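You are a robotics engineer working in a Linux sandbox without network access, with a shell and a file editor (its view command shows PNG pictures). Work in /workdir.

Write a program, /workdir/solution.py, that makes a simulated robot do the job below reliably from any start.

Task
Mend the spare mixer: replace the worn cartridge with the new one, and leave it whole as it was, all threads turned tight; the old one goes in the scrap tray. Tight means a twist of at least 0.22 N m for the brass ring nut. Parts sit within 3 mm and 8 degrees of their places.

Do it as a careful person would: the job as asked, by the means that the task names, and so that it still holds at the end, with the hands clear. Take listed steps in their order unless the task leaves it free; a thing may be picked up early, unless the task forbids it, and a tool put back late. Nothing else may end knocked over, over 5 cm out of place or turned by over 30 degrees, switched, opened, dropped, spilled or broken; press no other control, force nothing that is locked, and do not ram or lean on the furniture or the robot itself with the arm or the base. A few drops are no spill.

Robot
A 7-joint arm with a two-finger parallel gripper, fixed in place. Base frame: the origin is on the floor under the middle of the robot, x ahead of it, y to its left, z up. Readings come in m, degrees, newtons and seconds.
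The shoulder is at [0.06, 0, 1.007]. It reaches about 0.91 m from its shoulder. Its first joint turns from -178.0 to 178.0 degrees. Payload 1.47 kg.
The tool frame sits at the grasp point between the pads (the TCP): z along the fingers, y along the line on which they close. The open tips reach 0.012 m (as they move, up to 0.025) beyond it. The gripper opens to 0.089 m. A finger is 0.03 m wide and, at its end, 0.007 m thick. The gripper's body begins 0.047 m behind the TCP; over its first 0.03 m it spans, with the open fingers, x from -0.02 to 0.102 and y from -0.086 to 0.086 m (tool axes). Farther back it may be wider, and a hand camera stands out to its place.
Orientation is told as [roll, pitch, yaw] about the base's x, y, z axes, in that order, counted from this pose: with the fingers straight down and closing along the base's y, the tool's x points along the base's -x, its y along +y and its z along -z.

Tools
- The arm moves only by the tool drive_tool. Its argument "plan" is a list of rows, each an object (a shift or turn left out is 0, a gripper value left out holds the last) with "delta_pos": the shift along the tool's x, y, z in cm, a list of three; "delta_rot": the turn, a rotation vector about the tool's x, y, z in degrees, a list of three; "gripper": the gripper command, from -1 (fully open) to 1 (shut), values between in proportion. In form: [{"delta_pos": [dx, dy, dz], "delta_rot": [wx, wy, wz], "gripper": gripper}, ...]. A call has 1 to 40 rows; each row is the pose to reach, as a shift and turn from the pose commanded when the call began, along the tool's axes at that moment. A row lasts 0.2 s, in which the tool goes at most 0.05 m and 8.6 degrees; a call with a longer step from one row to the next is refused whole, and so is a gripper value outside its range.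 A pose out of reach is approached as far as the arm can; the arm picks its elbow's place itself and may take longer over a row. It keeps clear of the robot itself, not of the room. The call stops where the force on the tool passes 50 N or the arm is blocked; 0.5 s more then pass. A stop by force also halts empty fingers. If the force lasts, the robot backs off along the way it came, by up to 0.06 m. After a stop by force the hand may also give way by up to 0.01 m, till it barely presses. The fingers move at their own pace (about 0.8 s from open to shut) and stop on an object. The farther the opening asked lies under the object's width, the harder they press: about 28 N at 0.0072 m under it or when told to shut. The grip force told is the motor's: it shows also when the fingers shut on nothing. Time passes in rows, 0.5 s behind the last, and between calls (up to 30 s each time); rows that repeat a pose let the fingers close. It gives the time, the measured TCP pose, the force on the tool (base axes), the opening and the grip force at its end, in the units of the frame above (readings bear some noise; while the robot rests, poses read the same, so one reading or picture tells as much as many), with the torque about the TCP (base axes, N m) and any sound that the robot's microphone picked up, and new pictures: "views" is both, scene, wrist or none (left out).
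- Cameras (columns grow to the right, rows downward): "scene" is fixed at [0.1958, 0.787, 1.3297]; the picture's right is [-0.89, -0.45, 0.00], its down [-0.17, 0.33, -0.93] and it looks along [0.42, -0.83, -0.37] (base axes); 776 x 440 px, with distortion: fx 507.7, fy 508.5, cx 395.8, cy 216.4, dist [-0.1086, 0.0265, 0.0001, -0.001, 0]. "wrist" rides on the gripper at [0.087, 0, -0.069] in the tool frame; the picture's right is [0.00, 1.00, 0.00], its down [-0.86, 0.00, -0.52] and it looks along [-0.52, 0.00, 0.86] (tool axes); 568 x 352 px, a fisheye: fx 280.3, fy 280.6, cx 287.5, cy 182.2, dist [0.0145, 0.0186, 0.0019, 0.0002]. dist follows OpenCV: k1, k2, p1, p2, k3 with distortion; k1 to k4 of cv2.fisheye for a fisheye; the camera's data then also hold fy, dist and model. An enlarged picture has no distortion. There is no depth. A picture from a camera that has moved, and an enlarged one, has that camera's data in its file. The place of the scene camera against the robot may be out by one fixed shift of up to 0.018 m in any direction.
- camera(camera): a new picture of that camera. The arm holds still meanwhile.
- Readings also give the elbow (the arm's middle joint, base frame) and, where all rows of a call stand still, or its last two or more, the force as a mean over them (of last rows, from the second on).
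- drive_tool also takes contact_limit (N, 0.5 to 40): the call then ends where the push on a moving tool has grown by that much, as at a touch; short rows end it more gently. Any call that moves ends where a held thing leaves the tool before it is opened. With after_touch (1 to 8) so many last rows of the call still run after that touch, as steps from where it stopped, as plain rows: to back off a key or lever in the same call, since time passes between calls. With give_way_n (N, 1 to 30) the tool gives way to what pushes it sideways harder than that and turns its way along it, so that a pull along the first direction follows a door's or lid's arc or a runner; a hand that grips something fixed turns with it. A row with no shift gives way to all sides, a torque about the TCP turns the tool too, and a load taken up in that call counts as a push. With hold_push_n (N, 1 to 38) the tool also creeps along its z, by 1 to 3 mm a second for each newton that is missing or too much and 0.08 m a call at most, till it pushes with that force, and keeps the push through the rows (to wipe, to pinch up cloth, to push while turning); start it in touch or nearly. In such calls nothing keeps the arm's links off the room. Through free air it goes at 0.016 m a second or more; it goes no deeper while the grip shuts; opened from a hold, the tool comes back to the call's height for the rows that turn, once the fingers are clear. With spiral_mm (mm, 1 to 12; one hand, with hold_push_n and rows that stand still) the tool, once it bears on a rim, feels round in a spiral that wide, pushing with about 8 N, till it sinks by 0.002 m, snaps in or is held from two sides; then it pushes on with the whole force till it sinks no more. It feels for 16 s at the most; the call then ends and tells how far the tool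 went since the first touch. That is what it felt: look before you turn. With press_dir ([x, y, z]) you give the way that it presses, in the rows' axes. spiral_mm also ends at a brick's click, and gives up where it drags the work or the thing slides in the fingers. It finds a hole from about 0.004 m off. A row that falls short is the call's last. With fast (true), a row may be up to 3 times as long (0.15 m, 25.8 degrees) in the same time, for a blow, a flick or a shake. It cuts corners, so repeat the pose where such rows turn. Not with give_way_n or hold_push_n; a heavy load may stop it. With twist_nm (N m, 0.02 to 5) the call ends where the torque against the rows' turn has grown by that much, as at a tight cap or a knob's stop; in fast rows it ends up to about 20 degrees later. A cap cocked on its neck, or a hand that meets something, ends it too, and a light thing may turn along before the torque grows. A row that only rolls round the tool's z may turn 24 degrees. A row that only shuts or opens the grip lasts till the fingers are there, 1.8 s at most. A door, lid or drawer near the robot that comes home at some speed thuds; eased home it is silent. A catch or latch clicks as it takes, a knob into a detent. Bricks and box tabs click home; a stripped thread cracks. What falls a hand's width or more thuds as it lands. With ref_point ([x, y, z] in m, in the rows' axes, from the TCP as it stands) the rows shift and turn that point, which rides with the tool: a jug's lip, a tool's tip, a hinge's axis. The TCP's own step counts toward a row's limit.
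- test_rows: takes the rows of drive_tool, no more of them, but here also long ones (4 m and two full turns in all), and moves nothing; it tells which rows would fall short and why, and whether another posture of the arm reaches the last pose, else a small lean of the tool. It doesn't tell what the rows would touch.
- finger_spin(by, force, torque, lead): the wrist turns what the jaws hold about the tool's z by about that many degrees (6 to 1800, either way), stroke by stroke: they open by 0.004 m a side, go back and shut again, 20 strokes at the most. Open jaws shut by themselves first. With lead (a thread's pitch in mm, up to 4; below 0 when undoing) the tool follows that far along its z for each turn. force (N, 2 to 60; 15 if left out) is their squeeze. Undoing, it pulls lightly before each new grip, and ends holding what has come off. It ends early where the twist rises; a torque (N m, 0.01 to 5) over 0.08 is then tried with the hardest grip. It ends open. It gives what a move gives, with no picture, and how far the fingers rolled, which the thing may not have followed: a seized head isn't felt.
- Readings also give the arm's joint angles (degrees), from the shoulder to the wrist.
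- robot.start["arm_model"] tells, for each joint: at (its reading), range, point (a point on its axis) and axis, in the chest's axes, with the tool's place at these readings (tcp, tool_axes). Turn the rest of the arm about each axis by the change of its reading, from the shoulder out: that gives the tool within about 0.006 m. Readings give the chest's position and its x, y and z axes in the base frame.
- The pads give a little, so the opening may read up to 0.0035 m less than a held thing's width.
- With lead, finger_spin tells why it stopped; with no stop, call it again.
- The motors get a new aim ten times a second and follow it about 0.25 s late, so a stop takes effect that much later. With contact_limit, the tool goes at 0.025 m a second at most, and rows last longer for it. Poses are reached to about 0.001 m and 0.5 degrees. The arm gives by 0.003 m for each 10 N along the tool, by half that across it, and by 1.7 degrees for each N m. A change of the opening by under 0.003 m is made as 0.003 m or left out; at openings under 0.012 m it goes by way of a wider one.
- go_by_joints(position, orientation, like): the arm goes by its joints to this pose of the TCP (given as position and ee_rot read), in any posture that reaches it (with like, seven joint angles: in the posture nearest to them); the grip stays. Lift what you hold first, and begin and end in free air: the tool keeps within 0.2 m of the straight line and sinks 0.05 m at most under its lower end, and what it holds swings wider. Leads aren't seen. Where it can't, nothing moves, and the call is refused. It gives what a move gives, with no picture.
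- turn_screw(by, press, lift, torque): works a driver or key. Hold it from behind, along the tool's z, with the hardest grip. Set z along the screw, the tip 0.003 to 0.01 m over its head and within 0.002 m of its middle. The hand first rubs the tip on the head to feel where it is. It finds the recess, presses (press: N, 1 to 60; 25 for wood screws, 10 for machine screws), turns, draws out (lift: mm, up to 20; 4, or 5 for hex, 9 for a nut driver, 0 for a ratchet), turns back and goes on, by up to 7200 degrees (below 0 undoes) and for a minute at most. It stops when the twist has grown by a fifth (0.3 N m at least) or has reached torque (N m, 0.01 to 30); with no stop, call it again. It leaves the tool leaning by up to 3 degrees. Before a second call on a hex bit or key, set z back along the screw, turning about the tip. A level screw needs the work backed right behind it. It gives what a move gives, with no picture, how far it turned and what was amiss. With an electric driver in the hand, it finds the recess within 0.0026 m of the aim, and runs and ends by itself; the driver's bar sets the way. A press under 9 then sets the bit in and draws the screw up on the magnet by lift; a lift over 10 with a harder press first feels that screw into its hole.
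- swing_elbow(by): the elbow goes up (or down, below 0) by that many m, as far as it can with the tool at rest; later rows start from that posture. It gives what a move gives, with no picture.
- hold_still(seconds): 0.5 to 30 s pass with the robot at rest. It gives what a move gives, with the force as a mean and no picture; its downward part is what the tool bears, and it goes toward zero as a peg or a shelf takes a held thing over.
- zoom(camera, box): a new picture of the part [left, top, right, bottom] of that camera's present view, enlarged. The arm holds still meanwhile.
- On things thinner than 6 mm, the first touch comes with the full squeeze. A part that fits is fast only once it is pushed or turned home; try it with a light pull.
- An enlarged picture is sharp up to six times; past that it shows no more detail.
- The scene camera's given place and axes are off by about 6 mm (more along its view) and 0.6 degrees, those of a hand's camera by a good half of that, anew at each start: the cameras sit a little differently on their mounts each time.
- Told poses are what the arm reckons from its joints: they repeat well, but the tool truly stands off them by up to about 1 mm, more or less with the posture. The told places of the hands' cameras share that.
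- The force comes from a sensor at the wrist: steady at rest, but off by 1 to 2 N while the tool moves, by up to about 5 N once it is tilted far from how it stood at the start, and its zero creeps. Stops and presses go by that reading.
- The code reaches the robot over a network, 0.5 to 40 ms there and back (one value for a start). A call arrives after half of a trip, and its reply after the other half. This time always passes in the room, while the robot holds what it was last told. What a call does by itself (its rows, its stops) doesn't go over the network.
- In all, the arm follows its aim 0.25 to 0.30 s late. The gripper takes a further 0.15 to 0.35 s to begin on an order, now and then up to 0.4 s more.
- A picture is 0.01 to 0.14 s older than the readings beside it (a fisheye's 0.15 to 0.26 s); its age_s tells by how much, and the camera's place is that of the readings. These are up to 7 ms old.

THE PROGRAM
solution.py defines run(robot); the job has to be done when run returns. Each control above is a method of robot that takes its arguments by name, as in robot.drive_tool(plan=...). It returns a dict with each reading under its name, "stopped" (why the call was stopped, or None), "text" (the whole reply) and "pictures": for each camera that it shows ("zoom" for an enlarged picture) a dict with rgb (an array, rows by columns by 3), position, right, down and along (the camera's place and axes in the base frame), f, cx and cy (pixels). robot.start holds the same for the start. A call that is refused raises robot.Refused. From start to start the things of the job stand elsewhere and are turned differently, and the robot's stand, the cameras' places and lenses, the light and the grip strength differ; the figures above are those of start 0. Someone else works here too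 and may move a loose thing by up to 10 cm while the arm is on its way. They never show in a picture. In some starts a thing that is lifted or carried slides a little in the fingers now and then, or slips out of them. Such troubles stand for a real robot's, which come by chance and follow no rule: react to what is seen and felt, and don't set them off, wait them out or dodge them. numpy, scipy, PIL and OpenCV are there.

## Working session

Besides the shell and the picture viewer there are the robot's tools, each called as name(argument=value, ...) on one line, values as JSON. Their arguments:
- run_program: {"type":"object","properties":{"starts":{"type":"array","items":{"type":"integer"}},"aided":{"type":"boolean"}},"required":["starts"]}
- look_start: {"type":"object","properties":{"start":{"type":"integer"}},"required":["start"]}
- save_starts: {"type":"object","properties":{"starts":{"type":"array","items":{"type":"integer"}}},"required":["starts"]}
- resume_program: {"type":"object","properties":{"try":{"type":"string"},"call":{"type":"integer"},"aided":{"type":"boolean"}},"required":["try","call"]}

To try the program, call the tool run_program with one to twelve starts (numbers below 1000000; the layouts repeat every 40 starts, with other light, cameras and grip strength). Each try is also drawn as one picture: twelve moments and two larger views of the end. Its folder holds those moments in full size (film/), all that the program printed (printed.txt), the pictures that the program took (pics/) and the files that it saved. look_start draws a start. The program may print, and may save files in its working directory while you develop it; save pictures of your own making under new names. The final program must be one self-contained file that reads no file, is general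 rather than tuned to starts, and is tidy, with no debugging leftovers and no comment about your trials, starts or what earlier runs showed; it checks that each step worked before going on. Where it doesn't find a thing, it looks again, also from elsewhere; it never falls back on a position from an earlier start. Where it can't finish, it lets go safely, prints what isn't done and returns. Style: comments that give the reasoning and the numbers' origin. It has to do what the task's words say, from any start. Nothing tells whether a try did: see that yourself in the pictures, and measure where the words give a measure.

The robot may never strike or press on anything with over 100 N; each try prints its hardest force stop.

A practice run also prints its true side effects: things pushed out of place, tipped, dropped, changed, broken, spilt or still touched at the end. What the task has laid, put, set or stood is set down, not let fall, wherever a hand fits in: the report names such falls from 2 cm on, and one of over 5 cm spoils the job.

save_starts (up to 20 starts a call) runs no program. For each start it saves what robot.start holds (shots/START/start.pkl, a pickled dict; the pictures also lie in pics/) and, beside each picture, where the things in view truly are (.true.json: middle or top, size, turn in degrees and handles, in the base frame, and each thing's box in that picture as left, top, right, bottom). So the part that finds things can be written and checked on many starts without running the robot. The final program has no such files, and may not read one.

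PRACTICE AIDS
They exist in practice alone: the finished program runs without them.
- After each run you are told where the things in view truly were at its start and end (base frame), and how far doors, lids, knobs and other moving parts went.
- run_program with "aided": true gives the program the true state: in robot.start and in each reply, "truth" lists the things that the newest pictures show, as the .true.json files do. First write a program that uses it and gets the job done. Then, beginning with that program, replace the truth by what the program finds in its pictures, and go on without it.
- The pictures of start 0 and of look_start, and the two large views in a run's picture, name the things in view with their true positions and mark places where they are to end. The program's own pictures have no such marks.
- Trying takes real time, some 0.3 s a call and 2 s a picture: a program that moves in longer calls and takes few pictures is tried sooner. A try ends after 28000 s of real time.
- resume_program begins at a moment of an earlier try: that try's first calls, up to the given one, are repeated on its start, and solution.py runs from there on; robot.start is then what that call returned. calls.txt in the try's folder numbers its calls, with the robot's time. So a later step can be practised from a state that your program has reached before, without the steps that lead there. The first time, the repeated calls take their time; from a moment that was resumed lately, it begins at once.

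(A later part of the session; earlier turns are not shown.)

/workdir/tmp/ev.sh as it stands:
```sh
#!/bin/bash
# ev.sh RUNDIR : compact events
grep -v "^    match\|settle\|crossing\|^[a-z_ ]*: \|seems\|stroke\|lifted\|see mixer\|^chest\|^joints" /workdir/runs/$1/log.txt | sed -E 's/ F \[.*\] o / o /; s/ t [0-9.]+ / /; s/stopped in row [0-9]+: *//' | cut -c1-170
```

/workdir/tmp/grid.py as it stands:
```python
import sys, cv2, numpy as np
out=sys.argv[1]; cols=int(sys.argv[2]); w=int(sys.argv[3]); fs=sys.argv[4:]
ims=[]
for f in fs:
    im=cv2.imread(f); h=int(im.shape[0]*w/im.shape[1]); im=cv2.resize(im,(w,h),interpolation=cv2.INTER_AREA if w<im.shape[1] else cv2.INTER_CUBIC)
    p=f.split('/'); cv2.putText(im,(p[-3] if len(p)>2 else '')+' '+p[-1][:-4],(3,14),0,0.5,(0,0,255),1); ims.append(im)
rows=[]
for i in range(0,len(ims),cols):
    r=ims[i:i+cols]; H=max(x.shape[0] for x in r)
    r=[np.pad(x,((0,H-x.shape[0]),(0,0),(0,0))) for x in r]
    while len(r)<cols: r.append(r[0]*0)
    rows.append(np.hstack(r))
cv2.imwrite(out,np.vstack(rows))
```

```bash
cd /workdir && tmp/ev.sh 054_start150 | sed -n '/putting on the dome/,$p' | head -70; ls runs/054_start150/map*
```

```text
STEP putting on the dome 415.6
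see dome [514.9, -355.9, 866.3] yaw -150.0 tilt 0.0 0.7
   grip dome [514.9, -356.0, 892.7] o 0.0535 27.6   J [-22, 26, -19, 97, 9, 59, 46]
   TROUBLE it left the fingers [514.4, -356.3, 1057.4] o 0.0 20.8 J [-23, 22, -20, 75, 8, 85, 47]
STEP finding the dome 437.6
recognise dome [ 514. -356.  866.] False [499.2, -351.0, 894.5] yaw -45.9 tilt 86.7 0.07
changed [[422.0, -335.0], [386.0, -383.0]]
recognise dome [ 422. -335.  866.] False [422.5, -335.4, 912.0] yaw -1.4 tilt 179.8 0.75
second look [422.5, -335.3, 911.9] yaw 0.6 tilt 179.8 0.75
STEP standing up the dome 507.0
shift dome [ 0.  0. 27.] 0.268 w 54 hand [427.6, -339.5, 895.4] yaw -40.0 tilt 150.0 in 0.03 to tilt 90 hand tilt 120
   grip dome [428.2, -339.3, 895.3] o 0.0535 27.5   J [-32, 36, -14, 78, 5, 97, -6]
   set down dome, off by -1.3 [509.4, -378.2, 898.9] o 0.0535 27.4 J [-53, 20, -2, 118, 86, 52, -128]
STEP finding the dome 544.5
recognise dome [ 516. -377.  866.] False [491.7, -369.4, 893.1] yaw -86.2 tilt 89.8 0.57
second look [491.8, -369.2, 892.3] yaw -84.9 tilt 89.6 0.59
STEP standing up the dome 572.1
shift dome [ 2. -0. 23.] 0.271 w 47 hand [514.1, -364.3, 907.3] yaw -77.4 tilt 179.6 in 0.03 to tilt 90 hand tilt 177
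   grip dome [514.4, -364.6, 907.4] o 0.0465 27.8   J [-32, 24, -8, 95, 4, 61, 36]
   TROUBLE it left the fingers [503.5, -361.3, 949.6] o 0.0213 2.6 J [-41, 21, 2, 92, 0, 67, -47]
STEP finding the dome 603.6
recognise dome [ 503. -361.  866.] False [498.0, -391.0, 892.7] yaw 163.5 tilt 90.0 0.57
second look [498.1, -390.8, 893.0] yaw 166.9 tilt 89.5 0.6
STEP standing up the dome 628.0
shift dome [ 2.  0. 23.] 0.274 w 47 hand [504.4, -368.8, 908.1] yaw -16.0 tilt 179.5 in 0.03 to tilt 90 hand tilt 179
   grip dome [504.8, -369.1, 908.2] o 0.0465 27.9   J [-39, 24, -1, 95, 1, 61, -25]
   set down dome, off by 0.3 [514.6, -377.7, 908.5] o 0.0465 28.2 J [-31, 26, -10, 93, 5, 61, 37]
STEP finding the dome 661.9
recognise dome [ 515. -377.  866.] False [491.6, -381.2, 892.5] yaw -82.8 tilt 89.9 0.53
second look [491.3, -381.1, 892.7] yaw -94.3 tilt 89.6 0.58
STEP standing up the dome 691.7
shift dome [ 1. -0. 31.] 0.413 w 54 hand [527.2, -374.6, 904.3] yaw 10.2 tilt 150.0 in 0.03 to tilt 0 hand tilt 120
   grip dome [530.3, -374.9, 907.7] o 0.0532 27.4   J [-30, 51, -1, 52, -19, 98, -40]
   set down dome, off by -1.0 [507.4, -369.6, 904.9] o 0.0532 27.7 J [-78, 48, 28, 77, 35, 86, -122]
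STEP putting on the dome 724.5
see dome [516.4, -356.3, 866.3] yaw -120.0 tilt 0.0 0.71
   grip dome [516.6, -356.2, 893.1] o 0.0532 28.5   J [-36, 25, -2, 97, 1, 59, 61]
   TROUBLE it left the fingers [516.2, -356.0, 1086.0] o 0.0084 2.0 thud J [-35, 22, -4, 69, 2, 89, 61]
STEP finding the dome 753.0
recognise dome [ 516. -356.  866.] False [515.2, -355.4, 866.7] yaw -0.1 tilt 0.2 0.72
second look [515.3, -355.4, 866.5] yaw -1.8 tilt 0.2 0.75
STEP putting on the dome 782.7
see dome [514.9, -355.3, 866.3] yaw -1.8 tilt 0.0 0.7
   grip dome [515.3, -355.5, 893.3] o 0.0535 27.3   J [-48, 25, 12, 97, -6, 59, -72]
see held dome [-0.   0.1  0.1] [-0.1 -0.   0. ] 0.7
   lowered to 2.8 [499.1, -111.6, 1001.2] o 0.0535 26.9 J [-31, -4, 16, 116, 1, 68, 18]
STEP fastening the dome 823.0
   press from 1.2 [497.9, -112.8, 1042.9] o 0.0185 7.0  snap J [-30, -6, 15, 111, 1, 74, 58]
home dome -0.2
STEP putting on the lever 853.9
see lever [641.7, -30.8, 866.3] yaw 7.3 tilt 0.0 0.09
see lever [650.0, -19.7, 866.3] yaw 21.6 tilt 0.0 0.1
   TROUBLE the lever does not stand where it did [641.3, -41.1, 932.3] o 0.0888 0.1   J [-10, 23, 7, 92, -3, 64, 122]
STEP finding the lever 871.8
recognise lever [641. -41. 866.] False [661.4, 6.4, 866.1] yaw -154.8 tilt 0.5 0.34
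changed [[668.0, 4.0], [725.0, 25.0]]
recognise lever [668.   4. 866.] False [661.3, 6.7, 865.7] yaw 16.9 tilt 0.2 0.68
second look [661.0, 6.7, 865.2] yaw 17.2 tilt 0.7 0.59
STEP putting on the lever 957.9
see lever [661.1, 6.3, 866.3] yaw 16.8 tilt 0.0 0.74
   grip lever [661.0, 6.8, 893.3] o 0.0417 27.8   J [9, 30, -11, 90, 6, 62, -20]
see held lever [-2.3  0.1 -0.5] [  0.  -12.7  -0. ] 0.64
   lowered to 15.2 [498.8, -108.6, 1061.9] o 0.0417 28.1 J [9, -10, -16, 114, -15, 72, 71]
   pushed to 1.9 [497.9, -108.2, 1048.5] o 0.0417 28.0   J [9, -11, -15, 116, -16, 69, 72]
STEP fastening the lever 1011.7
   press from 1.3 [499.7, -111.5, 1070.3] o 0.0129 2.2  snap J [6, -6, -20, 106, -2, 79, 60]
home lever 0.0
STEP checking the work 1035.2
see tray [562.3, 71.2, 866.3] yaw 141.0 tilt 0.0 0.75
recognise worn cartridge [563.  71. 870.] False [563.2, 71.2, 870.1] yaw -50.6 tilt 0.6 0.71
runs/054_start150/map_011.jpg
runs/054_start150/map_042.jpg
runs/054_start150/map_080.jpg
```

View /workdir/runs/054_start150/film.png

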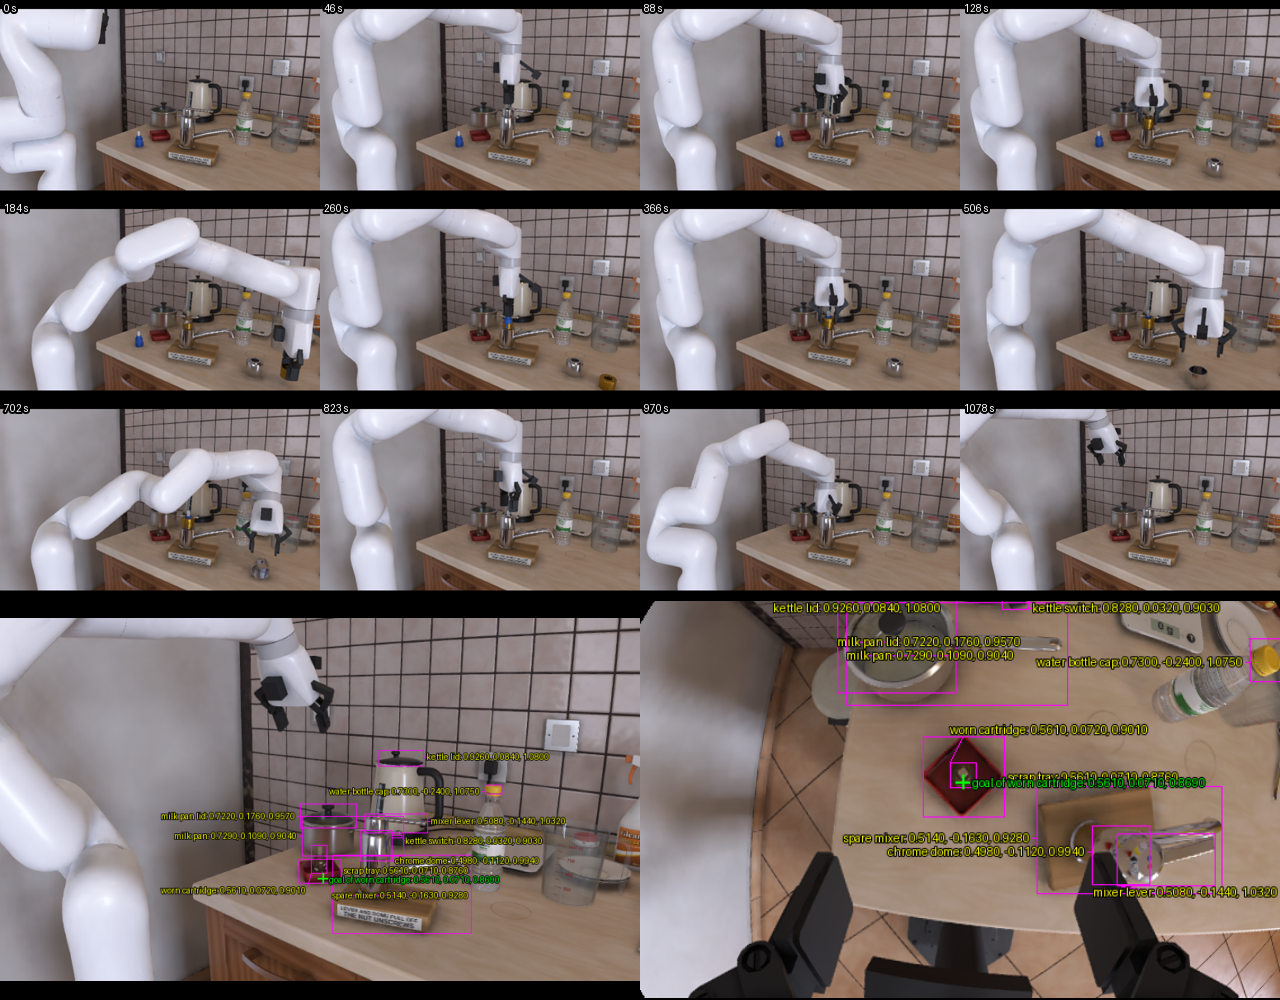

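```bash
cd /workdir/runs/054_start150 && ls | grep -E "fit_0[789]" | tr '\n' ' '; python ../../tmp/grid.py /workdir/tmp/g.jpg 2 600 $(ls fit_08*_second0.jpg | tail -1) $(ls fit_08*_part0.jpg | tail -1) map_011.jpg map_080.jpg
```

```text
fit_070_part0.jpg fit_071_part0.jpg fit_073_lost0.jpg fit_073_lost1.jpg fit_082_lost0.jpg fit_082_lost1.jpg fit_084_second0.jpg fit_084_second1.jpg fit_085_part0.jpg fit_087_mixer0.jpg fit_088_held0.jpg fit_090_mixer0.jpg fit_092_mixer0.jpg fit_093_tray0.jpg fit_095_lost0.jpg fit_095_lost1.jpg fit_097_second0.jpg fit_097_second1.jpg 
```

View /workdir/tmp/g.jpg

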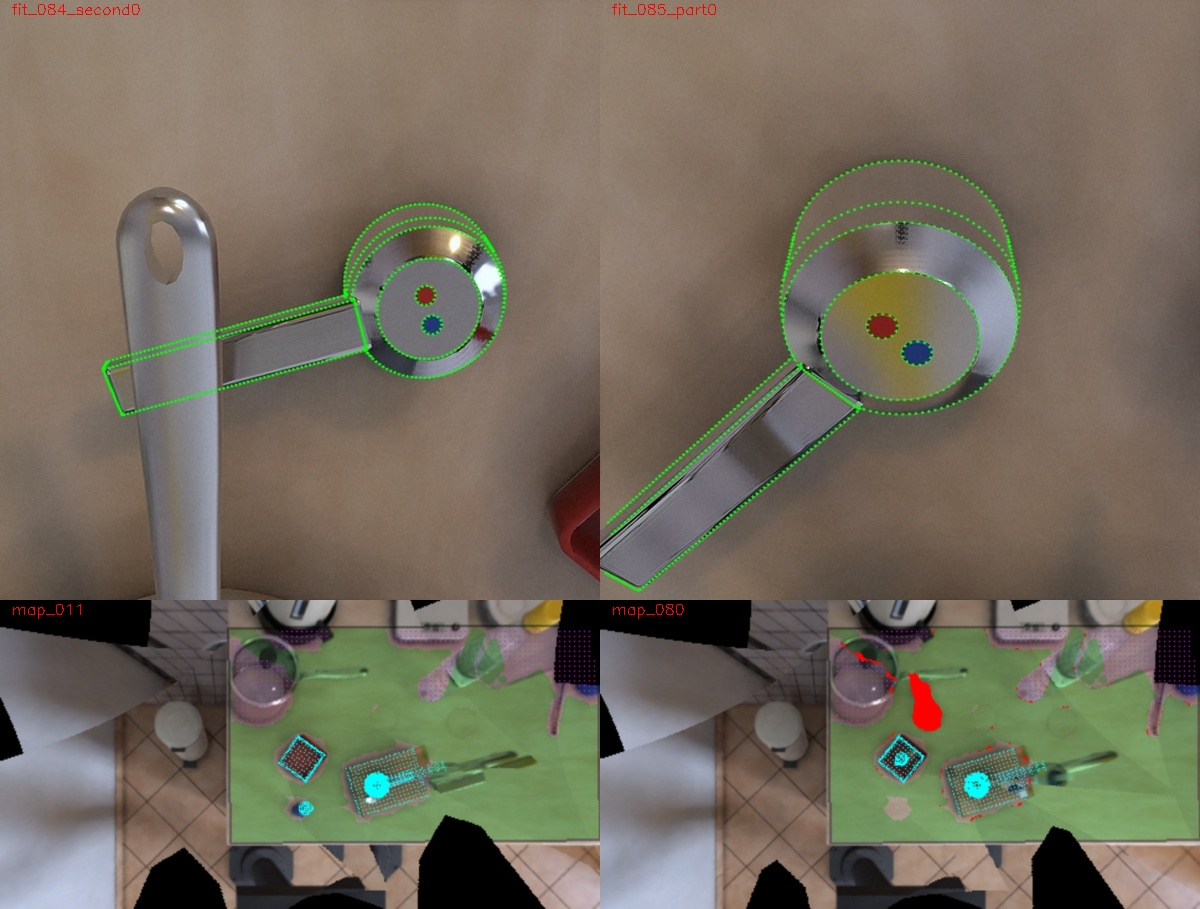

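```bash
cd /workdir; ls; wc -l dev/*.py; cat dev/24_map.py dev/34_scene.py
```

```text
__pycache__
dev
final.sh
mk.sh
old
pics
runs
shots
solution.py
start0
tmp
   312 dev/10_arm.py
   279 dev/20_see.py
    15 dev/22_parts.py
   112 dev/24_map.py
    37 dev/30_eye.py
   348 dev/34_scene.py
   391 dev/36_look.py
   414 dev/40_job.py
    31 dev/dbg.py
    11 dev/e1.py
    28 dev/e10.py
    21 dev/e2.py
     2 dev/e3.py
    13 dev/e4.py
    22 dev/e5.py
    20 dev/e6.py
    37 dev/e7.py
    15 dev/e8.py
    27 dev/e9.py
     4 dev/off.py
    19 dev/vlib.py
  2158 total


# ---------------------------------------------------------------- Mapping the counter


# The map covers all that the arm can reach in front of it; a cell is two or three pixels of an overview.
CELL = 3 * MM
CELLS = np.stack(np.meshgrid(np.arange(0.2, 0.95, CELL), np.arange(-0.65, 0.8, CELL), indexing="ij"), -1)


def cell_of(points):
    index = np.round((points[..., :2] - CELLS[0, 0]) / CELL).astype(int)
    return tuple(np.clip(index, 0, np.array(CELLS.shape[:2]) - 1).T)


def blur(image, length):
    return cv2.GaussianBlur(image.astype(np.float32), (0, 0), length / CELL)


def plan(view, z):
    """The picture laid onto the level z, and where it is valid: up to 63 degrees off the vertical.
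    Its colours are logarithms, so that shade and colour cast only add to them."""
    points = np.dstack([CELLS, np.full(CELLS.shape[:2], z)])
    image = np.log(cv2.GaussianBlur(view.rgb, (0, 0), 0.7) + 10)
    steep = np.linalg.norm(points - view.camera.p, axis=-1) < 2.2 * (view.camera.p[2] - z)
    return lookup(image, view.project(points)), view.shows(points) & steep


def counter_height(views):
    """The level, between that of a low table and that of a high worktop, on which the views' detail agrees best."""
    def agreement(z):
        total, squares, count = 0, 0, 0
        for view in views:
            image, valid = plan(view, z)
            detail = blur(image, 3 * MM) - blur(image, 9 * MM)
            detail *= (valid / (np.linalg.norm(detail, axis=-1) + 0.01))[..., None]
            total, squares, count = total + detail, squares + (detail ** 2).sum(), count + valid
        return ((total ** 2).sum() - squares) / max((count * (count - 1)).sum(), 1)

    rough = max(np.arange(0.7, 1.02, 0.015), key=agreement)
    return max(rough + np.arange(-0.009, 0.01, 0.003), key=agreement)


def peaks(score, apart, count):
    """The cells with the highest values, `apart` from each other."""
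    score, found = score.copy(), []
    while len(found) < count and score.max() > 0:
        found.append(np.unravel_index(score.argmax(), score.shape))
        score[np.linalg.norm(CELLS - CELLS[found[-1]], axis=-1) < apart] = 0
    return found


def patches(views, z, tint, size, count=3):
    """Poses of rectangles of that size on the level z that stand out from a rim of 15 mm by their tint, the
    clearest first. The tint weighs log R, G and B so that the colour sought gives about 1 over the rest."""
    shade = np.zeros(CELLS.shape[:2])
    for view in views:
        image, valid = plan(view, z)
        tinted = image @ np.array(tint)
        shade = np.maximum(shade, valid * (1 - abs(tinted - np.median(tinted[valid]) - 1)))
    yaws, contrasts = np.arange(0, 180, 5), []
    line = np.arange(-45, 46) * CELL
    for yaw in yaws:
        inside = upright(np.zeros(3), yaw).into(np.stack(np.meshgrid(line, line, [0], indexing="ij"), -1))[:, :, 0, :2]
        beyond = (abs(inside) - np.array(size) / 2).max(-1)
        core, rim = beyond < 0, (beyond > 0) & (beyond < 15 * MM)
        contrasts.append(cv2.filter2D(shade, -1, core / core.sum() - rim / rim.sum()))
    near = np.linalg.norm(CELLS - SHOULDER[:2], axis=-1) < 0.76  # farther out the fingers could not take it
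    return [upright(at_height(CELLS[cell], z), yaws[np.argmax(contrasts, 0)[cell]])
            for cell in peaks(np.max(contrasts, 0) * near, max(size), count)]


def disc(radius):
    return cv2.getStructuringElement(cv2.MORPH_ELLIPSE, (2 * round(radius / CELL) + 1,) * 2)


def bare_counter(views, z, around):
    """The cells that show smooth worktop of one hue, joined to that which lies round the mixer's board. `around`
    is the board's middle; a ring 0.11 to 0.15 m from there just clears its corners. Grain and stains change the
    colour by under 6 % from cell to cell, the rims of things by more."""
    ring = abs(np.linalg.norm(CELLS - around[:2], axis=-1) - 0.13) < 0.02
    bare = np.zeros(ring.shape, bool)
    for view in views:
        image, valid = plan(view, z)
        slope = np.linalg.norm(np.concatenate(np.gradient(image, axis=(0, 1)), -1), axis=-1)
        smooth = valid & (slope < 0.06)
        if (ring & smooth).sum() < 300:
            continue
        hue = blur(np.diff(image), CELL)
        like = smooth & (np.linalg.norm(hue - np.median(hue[ring & smooth], 0), axis=-1) < 0.1)
        labels = cv2.connectedComponents(cv2.morphologyEx(like.astype(np.uint8), cv2.MORPH_OPEN, disc(9 * MM)))[1]
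        sizes = np.bincount(labels[ring], minlength=labels.max() + 1)
        bare |= (sizes > 150)[labels] & (labels > 0)
    return bare


def inland(bare):
    """How far each cell lies inside the counter, a rectangle whose sides are where the bare cells end abruptly.
    Floor tiles beyond its edge can pass for bare worktop, but fill little of a row."""
    def rows(yaw):
        depth = np.round(CELLS @ unit(yaw)[:2] / (2 * CELL)).astype(int) + 250
        return depth, np.bincount(depth[bare], minlength=500)

    def abruptness(yaw):
        return sum((count[3:] - count[:-3]).std() for _, count in (rows(yaw), rows(yaw + 90)))

    yaw = max(np.arange(0.5, 90), key=abruptness)
    distance = np.full(bare.shape, np.inf)
    for depth, count in (rows(yaw), rows(yaw + 90)):
        full = np.flatnonzero(count > 0.2 * count.max())
        distance = np.minimum(distance, np.minimum(depth - full[0], full[-1] - depth) * 2 * CELL)
    return distance


# ---------------------------------------------------------------- The scene: where things are, and where there is room


ANY_TURN = range(0, 360, 20)
# Which way is up in a lever on its side. At rest its handle slopes down by 9 degrees; if raised, it rolls to that.
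ON_ITS_SIDE = (99, -99, 85, -85, 70, -70, 55, -55)
# The fingers open by this much more than what they are to pass: as a rule, and where there may be little room.
GAP, TIGHT_GAP = 18 * MM, 10 * MM


def hand_boxes(width, opening, load=None):
    """The half of the hand with y >= 0, while its fingers go from `opening` to `width`: four boxes for the finger
    and its links, which spread upwards, two for the body, one for the camera, and one round the points of a load."""
    inner, outer, tip = width / 2 / MM, opening / 2 / MM, finger_reach(width) / MM
    boxes = np.reshape([[-15, 15, inner, outer + 9, tip - 10, tip],
                        [-15, 15, inner, outer + 15, tip - 36, tip - 10],
                        [-15, 15, inner, outer + 32, tip - 55, tip - 36],
                        [-15, 15, inner, min(outer + 51, 88), -90, tip - 55],
                        [-23, 32, -53, 53, -78, -47],
                        [-57, 50, -58, 58, -300, -78],
                        [30, 107, -16, 16, -130, -57]], (-1, 3, 2)) * MM
    if load is None:
        return boxes
    load = np.concatenate([load, load * [1, -1, 1]])
    return np.concatenate([boxes, [np.c_[load.min(0), load.max(0)]]])


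def corners_of(boxes):
    """The corners of both halves of the hand."""
    half = np.concatenate([np.array(np.meshgrid(*box)).reshape(3, -1).T for box in boxes])
    return np.concatenate([half, half * [1, -1, 1]])


def clearance(hand, boxes, points):
    """The distance from the hand's boxes to the nearest of the points, up to 50 mm; below 0 where one is inside."""
    local = hand.R.T @ (points - hand.p).T
    local[1] = abs(local[1])
    low, high = boxes.T[..., None]
    local = local[:, None, ((local > low.min(1) - 0.05) & (local < high.max(1) + 0.05)).all(0)]
    beyond = np.maximum(low - local, local - high)
    return (np.linalg.norm(np.maximum(beyond, 0), axis=0) + np.minimum(beyond.max(0), 0)).min(initial=0.05)


def up_in_part(tilt, towards):
    """The vertical in the frame of a tilted part."""
    return unit(towards) * math.sin(math.radians(tilt)) + UP * math.cos(math.radians(tilt))


class Part:
    """A part of the mixer; lengths are given in mm over its foot.
    width, tips, turns: the usual grip from above: its width, where the finger tips end, and its turns.
    seat: the height of its foot on the mixer. Put on loosely, it stands `proud` of that. If it stands over `play`,
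    it has landed on a rim: the lowest such rim is 2 mm or more above that.
    pinches, for taking it as it lies: (x, z, width, line, how far the tips go past that point). The fingers close
    along the part's y or z, or on any line across its round wall."""

    def __init__(self, name, shape, top, width, tips, turns, seat, proud, play, pinches):
        self.name, self.shape, self.turns, self.pinches = name, shape, turns, pinches
        self.top, self.width, self.tips = top * MM, width * MM, tips * MM
        self.seat, self.proud, self.play = seat * MM, proud * MM, play * MM
        self.round = turns is ANY_TURN
        self.thing = [(shape, 0.0)]
        self.middle = (shape.bulk.min(0) + shape.bulk.max(0)) / 2
        self.pose = None  # while it lies or stands loose at a known place
        self.last_place = None  # where to look first when it is missing
        self.corners = []  # where no grip got at it
        self.home = True  # not just put on, but made fast

    @property
    def foot(self):
        """The height of its foot while it is on the mixer."""
        return self.seat + (0 if self.home else self.proud)

    def grip(self, turn, pitch=0.0):
        """The hand in the part's frame. A pitched hand sits higher, as a corner of its 30 mm wide tips dips."""
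        axes = turned(UP * turn) @ turned([0, pitch, 0]) @ FINGERS_DOWN
        tips = UP * (self.tips + 15 * MM * abs(math.sin(math.radians(pitch))))
        return Pose(tips - axes[:, 2] * finger_reach(self.width), axes)

    def resting(self, up):
        """Its pose with that direction up, its middle over the origin and its lowest point at height 0."""
        turn = turned(normed(np.cross(up, UP) + [1e-9, 0, 0]) * math.degrees(math.acos(np.clip(up[2], -1, 1))))
        return Pose(at_height(-turn @ self.middle, -(self.shape.bulk @ up).min()), turn)

    def holds(self, pose, floor):
        """All the ways to take it as it lies at `pose`, as (hand, width). The hand can lean about the line on
        which the fingers close, by 30 degrees towards its camera's side and 60 away from it. Its tips stay 2.5 mm
        over the floor; if it has to rise by 6 mm for that, they no longer reach past the point to be pinched."""
        axis, own = pose.R[:, 2], pose.out(self.shape.bulk)
        lines = {"y": [pose.R[:, 1]], "z": [axis],
                 "round": np.cross(axis, [UP] if abs(axis[2]) < 0.98 else [unit(turn) for turn in range(0, 180, 20)])}
        for x, z, width, name, depth in self.pinches:
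            boxes = hand_boxes(width * MM, width * MM + TIGHT_GAP)
            corners, point = corners_of(boxes), pose.out([x * MM, 0, z * MM])
            for line in [side * normed(line) for line in lines[name] for side in (1, -1) if abs(normed(line)[2]) < 0.6]:
                sideways = normed(np.cross(UP, line))
                beyond = own[abs((own - point) @ line) > (width / 2 + 4) * MM]  # what the fingers must not meet
                for pitch, offset in itertools.product(range(-30, 61, 15), (0, -7, 7) if name == "z" else (0,)):
                    axes = np.c_[sideways, line, np.cross(sideways, line)] @ turned([0, pitch, 0])
                    hand = Pose(point + axes @ [offset * MM, 0, depth * MM - finger_reach(width * MM)], axes)
                    lift = max(floor + 2.5 * MM - hand.out(corners)[:, 2].min(), 0)
                    hand = hand.shifted(UP * lift)
                    if (lift < 6 * MM and clearance(hand, boxes[4:], own) > 5 * MM
                            and clearance(hand, boxes, beyond) > 1.4 * MM):
                        yield hand, width * MM

    def best_rest(self, grip, width):
        """The most nearly upright pose in which that grip can set it down, and the tilt at which it comes to lie.
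        The flat lever falls upright by itself from a tilt of under 59 degrees. A finger may be under its handle
        then, but would tip it over from under its hub."""
        corners = grip.out(corners_of(hand_boxes(width, width + GAP)))
        for tilt in (0, 25, 35, 45, 90, 180) if self.shape is LEVER else (0, 90, 180):
            rolls = self.shape is LEVER and tilt == 90
            ways = np.array(ON_ITS_SIDE if rolls else range(0, 360, 10))
            ups = np.array([up_in_part(tilt, towards) for towards in ways]).T
            foot, slope = (self.shape.bulk @ ups).min(0), abs(grip.R[:, 1] @ ups)
            # The hand has to clear the counter, the part to sit low on it, and the fingers to close nearly level.
            fine = ((corners @ ups).min(0) > foot + 2 * MM) & (self.top / 2 * ups[2] < foot + 35 * MM)
            fine &= (slope < 0.35) | (width < 7 * MM)
            if fine.any():
                worth = abs(ways) if rolls else -grip.R[:, 2] @ ups - 2 * slope
                return self.resting(ups[:, np.where(fine, worth, -9).argmax()]), tilt * (tilt > 45)
        return None, 180


class Scene:
    """What is known of the things on the counter. A part is in the mixer's stack, or has a pose, or is
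    in the hand, or is missing."""

    def __init__(self):
        self.lever = Part("lever", LEVER, 26, 42, 3.5, (0, 180, 25, -25, 155, -155), 154, 1.2, 7,
                          [(0, z, 42, line, 8) for z in (1, 6, 13) for line in ("y", "round")] + [(0, 13, 26, "z", 8)]
                          + [(x, 20, width, line, 7) for x in (40, 65) for width, line in ((14, "y"), (6, "z"))])
        self.dome = Part("dome", DOME, 47, 54, 5, ANY_TURN, 105, 1.5, 15,
                         [(0, z, 54, "round", 9) for z in (8, 19, 30)] + [(0, 23, 47, "z", 8)])
        self.nut = Part("ring nut", NUT, 30, 46, 5, ANY_TURN, 113, 4.8, 8,
                        [(0, z, 46, "round", 9) for z in (7, 15, 23)] + [(0, 15, 30, "z", 8)])
        # The neck leaves too little of a cartridge's body free, so it is taken by its square stem, which also
        # fixes its turn.
        self.worn, self.new = (Part(name + " cartridge", CARTRIDGE, 64, 8.8, 45.5, (0, 90, 180, 270), 105, 0, 14,
                                    [(0, z, 30, "round", 8) for z in (3, 12, 22, 31)]
                                    + [(0, 61, 10, "round", 6), (0, 32, 64, "z", 8)])
                               for name in ("worn", "new"))
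        self.parts = [self.lever, self.dome, self.nut, self.worn, self.new]
        self.stack = [self.worn, self.nut, self.dome, self.lever]  # what is on the mixer, from below
        self.level = None  # the counter's height
        self.mixer = self.tray = None  # poses
        self.bare = self.inland = None  # maps
        self.clutter = np.zeros((0, 3))  # points in the things that have no part in the job
        self.retries = 0  # of the step at hand
        self.chance = np.random.default_rng(0)

    @property
    def whole(self):
        """The mixer with what sits on it; the dome hides the nut."""
        hidden_nut = self.nut if self.dome in self.stack else None
        return [(BODY, 0.0)] + [(part.shape, part.foot) for part in self.stack if part is not hidden_nut]

    @property
    def mixer_top(self):
        """The height of the neck's rim, or of the highest part on the mixer."""
        return max([125.5 * MM] + [part.seat + part.top for part in self.stack])

    def seat(self, part):
        return self.mixer @ Pose(UP * part.seat)

    def solids(self, but=()):
        """The known things as (shape, pose), but for those named."""
        things = [(part.shape, self.seat(part) if part in self.stack else part.pose)
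                  for part in self.parts if part not in but]
        things += [(shape, pose) for shape, pose in ((BODY, self.mixer), (TRAY, self.tray)) if shape not in but]
        return [(shape, pose) for shape, pose in things if pose is not None]

    def bulk(self, but=()):
        return np.concatenate([np.zeros((0, 3))] + [pose.out(shape.bulk) for shape, pose in self.solids(but)])

    def floor_under(self, point):
        """The point below it on the board, which is 28 mm thick, on the tray's 4 mm floor or on the counter."""
        on_board = BODY.solid(self.mixer.into(at_height(point, self.level + 0.01))[None])[0]
        return at_height(point, self.level + (0.028 if on_board else 0.004 if self.in_tray(point) else 0))

    def off_axis(self, point):
        return np.linalg.norm((point - self.mixer.p)[:2])

    def in_tray(self, point):
        """The tray is 74 mm wide inside."""
        return abs(self.tray.into(point)[:2]).max() < 0.035

    def overlap(self, part, pose):
        """How much of the part would be inside other things; it is shrunk by a fifth, as it may well touch them."""
        own = pose.out(0.8 * part.shape.bulk + 0.2 * UP * part.top / 2)
        inside = sum(shape.solid(place.into(own)).mean() for shape, place in self.solids([part]))
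        return inside + (own[:, 2].min() < self.level - MM)

    def room(self, hand, boxes, known):
        """The hand's distance from the known things and from the rest, whose outline is 10 mm less sure."""
        return min(clearance(hand, boxes, known), clearance(hand, boxes, self.clutter) - 0.01)

    def merit(self, hand, boxes, known):
        """How good a hand pose is, counted in metres of room: clear of the known things above all, then of the rest,
        with the last joint 40 degrees off its ends and an arm that is not folded up. On a retry chance has a say,
        so that a way that failed is not the only one to be tried."""
        strain = wrist_strain(hand)
        return (3 * min(clearance(hand, boxes, known), 0.02) + min(clearance(hand, boxes, self.clutter), 0.04)
                - strain * 0.00004 - max(strain - 135, 0) * 0.002 - 0.4 * max(0.38 - stretch(hand), 0)
                + self.chance.random() * 0.005 * self.retries)

    def chart(self, views):
        """Maps the bare counter, how far each place is from the counter's edge, and what else stands there."""
        bare = bare_counter(views, self.level, self.mixer.out([0.025, 0, 0]))
        if not bare.any():
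            raise Trouble("no bare counter is to be seen")
        self.inland = inland(bare)
        self.bare = bare & (self.inland > 0)
        taken = cv2.morphologyEx(((self.inland > 0.01) & ~self.bare).astype(np.uint8), cv2.MORPH_OPEN, disc(9 * MM))
        cells = CELLS[::4, ::4][taken[::4, ::4] > 0]
        cells = cells[cKDTree(self.bulk()[:, :2]).query(cells)[0] > 0.04]  # known things hide the counter near them
        # Their height is not known: they count as tall as a kettle.
        self.clutter = np.concatenate([np.c_[cells, np.full(len(cells), self.level + up)]
                                       for up in np.linspace(0.02, 0.235, 7)])

    def usual_grip(self, part, pose):
        """The grip from above that suits the part where it stands at `pose`, and on its seat. None if there is none.
        The hand is pitched only as far as its reach asks."""
        boxes, options = hand_boxes(part.width, part.width + GAP), []
        on_mixer = part in self.stack
        known = self.bulk([BODY] + self.stack if on_mixer else [part])
        poses = [pose] if on_mixer or part is self.worn else [pose, self.seat(part)]
        for turn in part.turns:
            for pitch in (0, 8, -8, 16, -16, 24, -24):
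                grip = part.grip(turn, pitch)
                hands = [place @ grip for place in poses]
                if all(reaches(hand.shifted(UP * 0.03)) for hand in hands):
                    if on_mixer or (self.room(hands[0], boxes, known) > 0.004 and max(map(wrist_strain, hands)) < 160):
                        merit = self.merit(hands[0], boxes, known)
                        merit += sum(self.merit(hand, boxes, known[:0]) for hand in hands[1:])
                        askew = turn % 90 > 0 and not part.round
                        options.append((merit - 0.002 * abs(pitch) - 0.03 * askew, grip))
                    break
        return max(options, key=lambda option: option[0], default=(0, None))[1]

    def way_in(self, hand, boxes, known, held=None):
        """How far back along its fingers the hand has to start, so that from there the way up is free: under the
        spout that is far. None if there is no such way. `held`, a part and its pose, has to come out the same way."""
        def free(by):
            return (clearance(hand.shifted(by), boxes, known) > 1.5 * MM
                    and not (held and by[2] > 0.01 and self.overlap(held[0], held[1].shifted(by)) > overlap))

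        back, overlap = -hand.R[:, 2], held and self.overlap(*held) + 0.01
        for length in (0, 0.03, 0.06, 0.09, 0.12):
            if not all(free(back * length + UP * up) for up in (0, 0.012)):
                break
            if length and all(free(back * length + UP * up) for up in (0.04, 0.07, 0.1)):
                return length
        return None

    def ways_to_shift(self, part, pose):
        """The ways to pick up a part that lies at `pose`, as (worth, grip, width, way in, rest), the best first.
        Turning it towards upright counts most, as long as the hand has room for that."""
        known, ways = self.bulk([part]), []
        for hand, width in part.holds(pose, max(self.level, pose.out(part.shape.bulk)[:, 2].min())):
            if not (reaches(hand) and reaches(hand.shifted(UP * 0.03)) and wrist_strain(hand) < 150):
                continue
            boxes, grip = hand_boxes(width, width + TIGHT_GAP), pose.inverse() @ hand
            length = self.way_in(hand, boxes, known, (part, pose))
            rest, tilt = part.best_rest(grip, width) if length else (None, 180)
            if rest:
                path = hand, hand.shifted(-hand.R[:, 2] * length)
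                worth = min(self.merit(step, boxes, known) for step in path) - 0.0001 * (180 - hand.tilt) - 0.2 * length
                # Gripped far from its centre, a part swings round between the pads.
                worth -= 0.8 * np.linalg.norm(grip.out([0, 0, finger_reach(width) - 0.01]) - UP * part.top / 2)
                if min(self.room(step, boxes, known) for step in path) > 1.5 * MM:
                    worth += 0.002 * (180 - tilt)
                ways.append((worth, grip, width, length, rest))
        return sorted(ways, key=lambda way: -way[0])

    def pushing_hand(self, part, push):
        """The shut hand that can push the part that way, and its way in; or None. It is put into the part, low down
        or just over the height of the board, and drawn back against the push until it is 3 mm clear."""
        pose, known, boxes, options = part.pose, self.bulk([part]), hand_boxes(0, 0), []
        own, corners = pose.out(part.shape.bulk), corners_of(boxes)
        for point, up, yaw, pitch in itertools.product(pose.out([UP * part.top / 2, part.middle]), (0.004, 0.032),
                                                       range(0, 360, 30), (-30, 0, 30, 55)):
            axes = turned(UP * yaw) @ FINGERS_DOWN @ turned([0, pitch, 0])
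            hand = Pose(point - axes[:, 2] * finger_reach(0), axes)
            hand = hand.shifted(UP * (own[:, 2].min() + up - hand.out(corners)[:, 2].min()))
            if clearance(hand, boxes, own) < -3 * MM and wrist_strain(hand) < 150:
                while clearance(hand, boxes, own) < 3 * MM:
                    hand = hand.shifted(-normed(push) * 3 * MM)
                path = hand, hand.shifted(push / 2), hand.shifted(push)
                if all(reaches(step) and self.room(step, boxes, known) > 2 * MM for step in path):
                    options.append((self.merit(hand, boxes, known) - 0.0001 * abs(pitch) - 0.3 * up, hand))
        for _, hand in sorted(options, key=lambda option: -option[0]):
            length = self.way_in(hand, boxes, np.r_[known, own])
            if length:
                return hand, length
        return None

    def way_to_push(self, part):
        """For a part that no grip gets at: the push that brings it to where one does, or else most into the open,
        and not back to where it lay before. Returns (hand, way in, push), or None."""
        pose, known, ways = part.pose, self.bulk([part]), []
        centre = pose.out(UP * part.top / 2)
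        part.corners.append(centre)
        in_the_way = cKDTree(np.r_[known[known[:, 2] > centre[2] - 0.01], self.clutter][:, :2])
        for push in [unit(towards) * length for towards in range(0, 360, 20) for length in (0.02, 0.04, 0.06)]:
            place = centre + push
            if max(self.overlap(part, pose.shifted(push * s)) for s in (0.3, 0.6, 1)) < self.overlap(part, pose) + 0.01:
                found = self.pushing_hand(part, push)
                if found:
                    worth = (min(in_the_way.query(place[:2])[0], 0.1) + 2 * min(self.inland[cell_of(place)], 0.08)
                             + 2 * min(cKDTree(part.corners).query(place)[0], 0.02)
                             + 0.01 * min(len(self.ways_to_shift(part, pose.shifted(push))), 8))
                    ways.append((worth, *found, push))
        return max(ways, key=lambda way: way[0])[1:] if ways else None

    def parking(self, part, grip, width, rest):
        """A pose for the part on bare counter, or None. Best is a place near the mixer and within easy reach, with
        room for the hand now and later, and 0.14 m inside the edge: about as far as a dropped part can bounce."""
        known, boxes = self.bulk([part]), hand_boxes(width, width + GAP)
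        places = CELLS[::7, ::7].reshape(-1, 2)
        nearest_known, nearest_clutter = (cKDTree(np.r_[points[:, :2], [[9, 9]]]) for points in (known, self.clutter))
        bare_around = cv2.distanceTransform(self.bare.astype(np.uint8), cv2.DIST_L2, 5)[cell_of(places)] * CELL
        space = np.minimum(bare_around, nearest_known.query(places)[0])
        far = np.linalg.norm(places - SHOULDER[:2], axis=-1)
        worth = (2 * np.minimum(self.inland[cell_of(places)], 0.14) + 2 * np.minimum(space, 0.085)
                 + np.minimum(nearest_clutter.query(places)[0], 0.13)
                 - 0.5 * np.linalg.norm(places - self.mixer.p[:2], axis=-1) - 2 * np.maximum(far - 0.6, 0))
        usable = (space > 0.045) & (far > 0.36) & (far < 0.66)  # where the fingers can point straight down
        options = []
        for index in np.flatnonzero(usable)[np.argsort(-worth[usable])]:
            for yaw in range(0, 360, 30):
                pose = upright(at_height(places[index], self.level), yaw) @ rest
                hand, own = pose @ grip, pose.out(part.shape.bulk)[:, :2]
                if (reaches(hand.shifted(UP * 0.04)) and wrist_strain(hand) < 135
                        and self.bare[cell_of(own)].mean() > 0.9):
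                    apart = min(nearest_known.query(own)[0].min(), 0.04)
                    if (apart > 0.015 and self.room(hand, boxes, known) > 0.018
                            and (pose.tilt > 5 or self.usual_grip(part, pose))):
                        options.append((worth[index] + 2 * self.merit(hand, boxes, known) + 2 * apart, pose))
            if len(options) > 40:
                break
        if rest.tilt > 50:  # It is to be taken again, for the next quarter turn.
            options = [(merit + 2 * max([way[0] for way in self.ways_to_shift(part, pose)], default=0), pose)
                       for merit, pose in sorted(options, key=lambda option: -option[0])[:20]]
        return max(options, key=lambda option: option[0], default=(0, None))[1]
```

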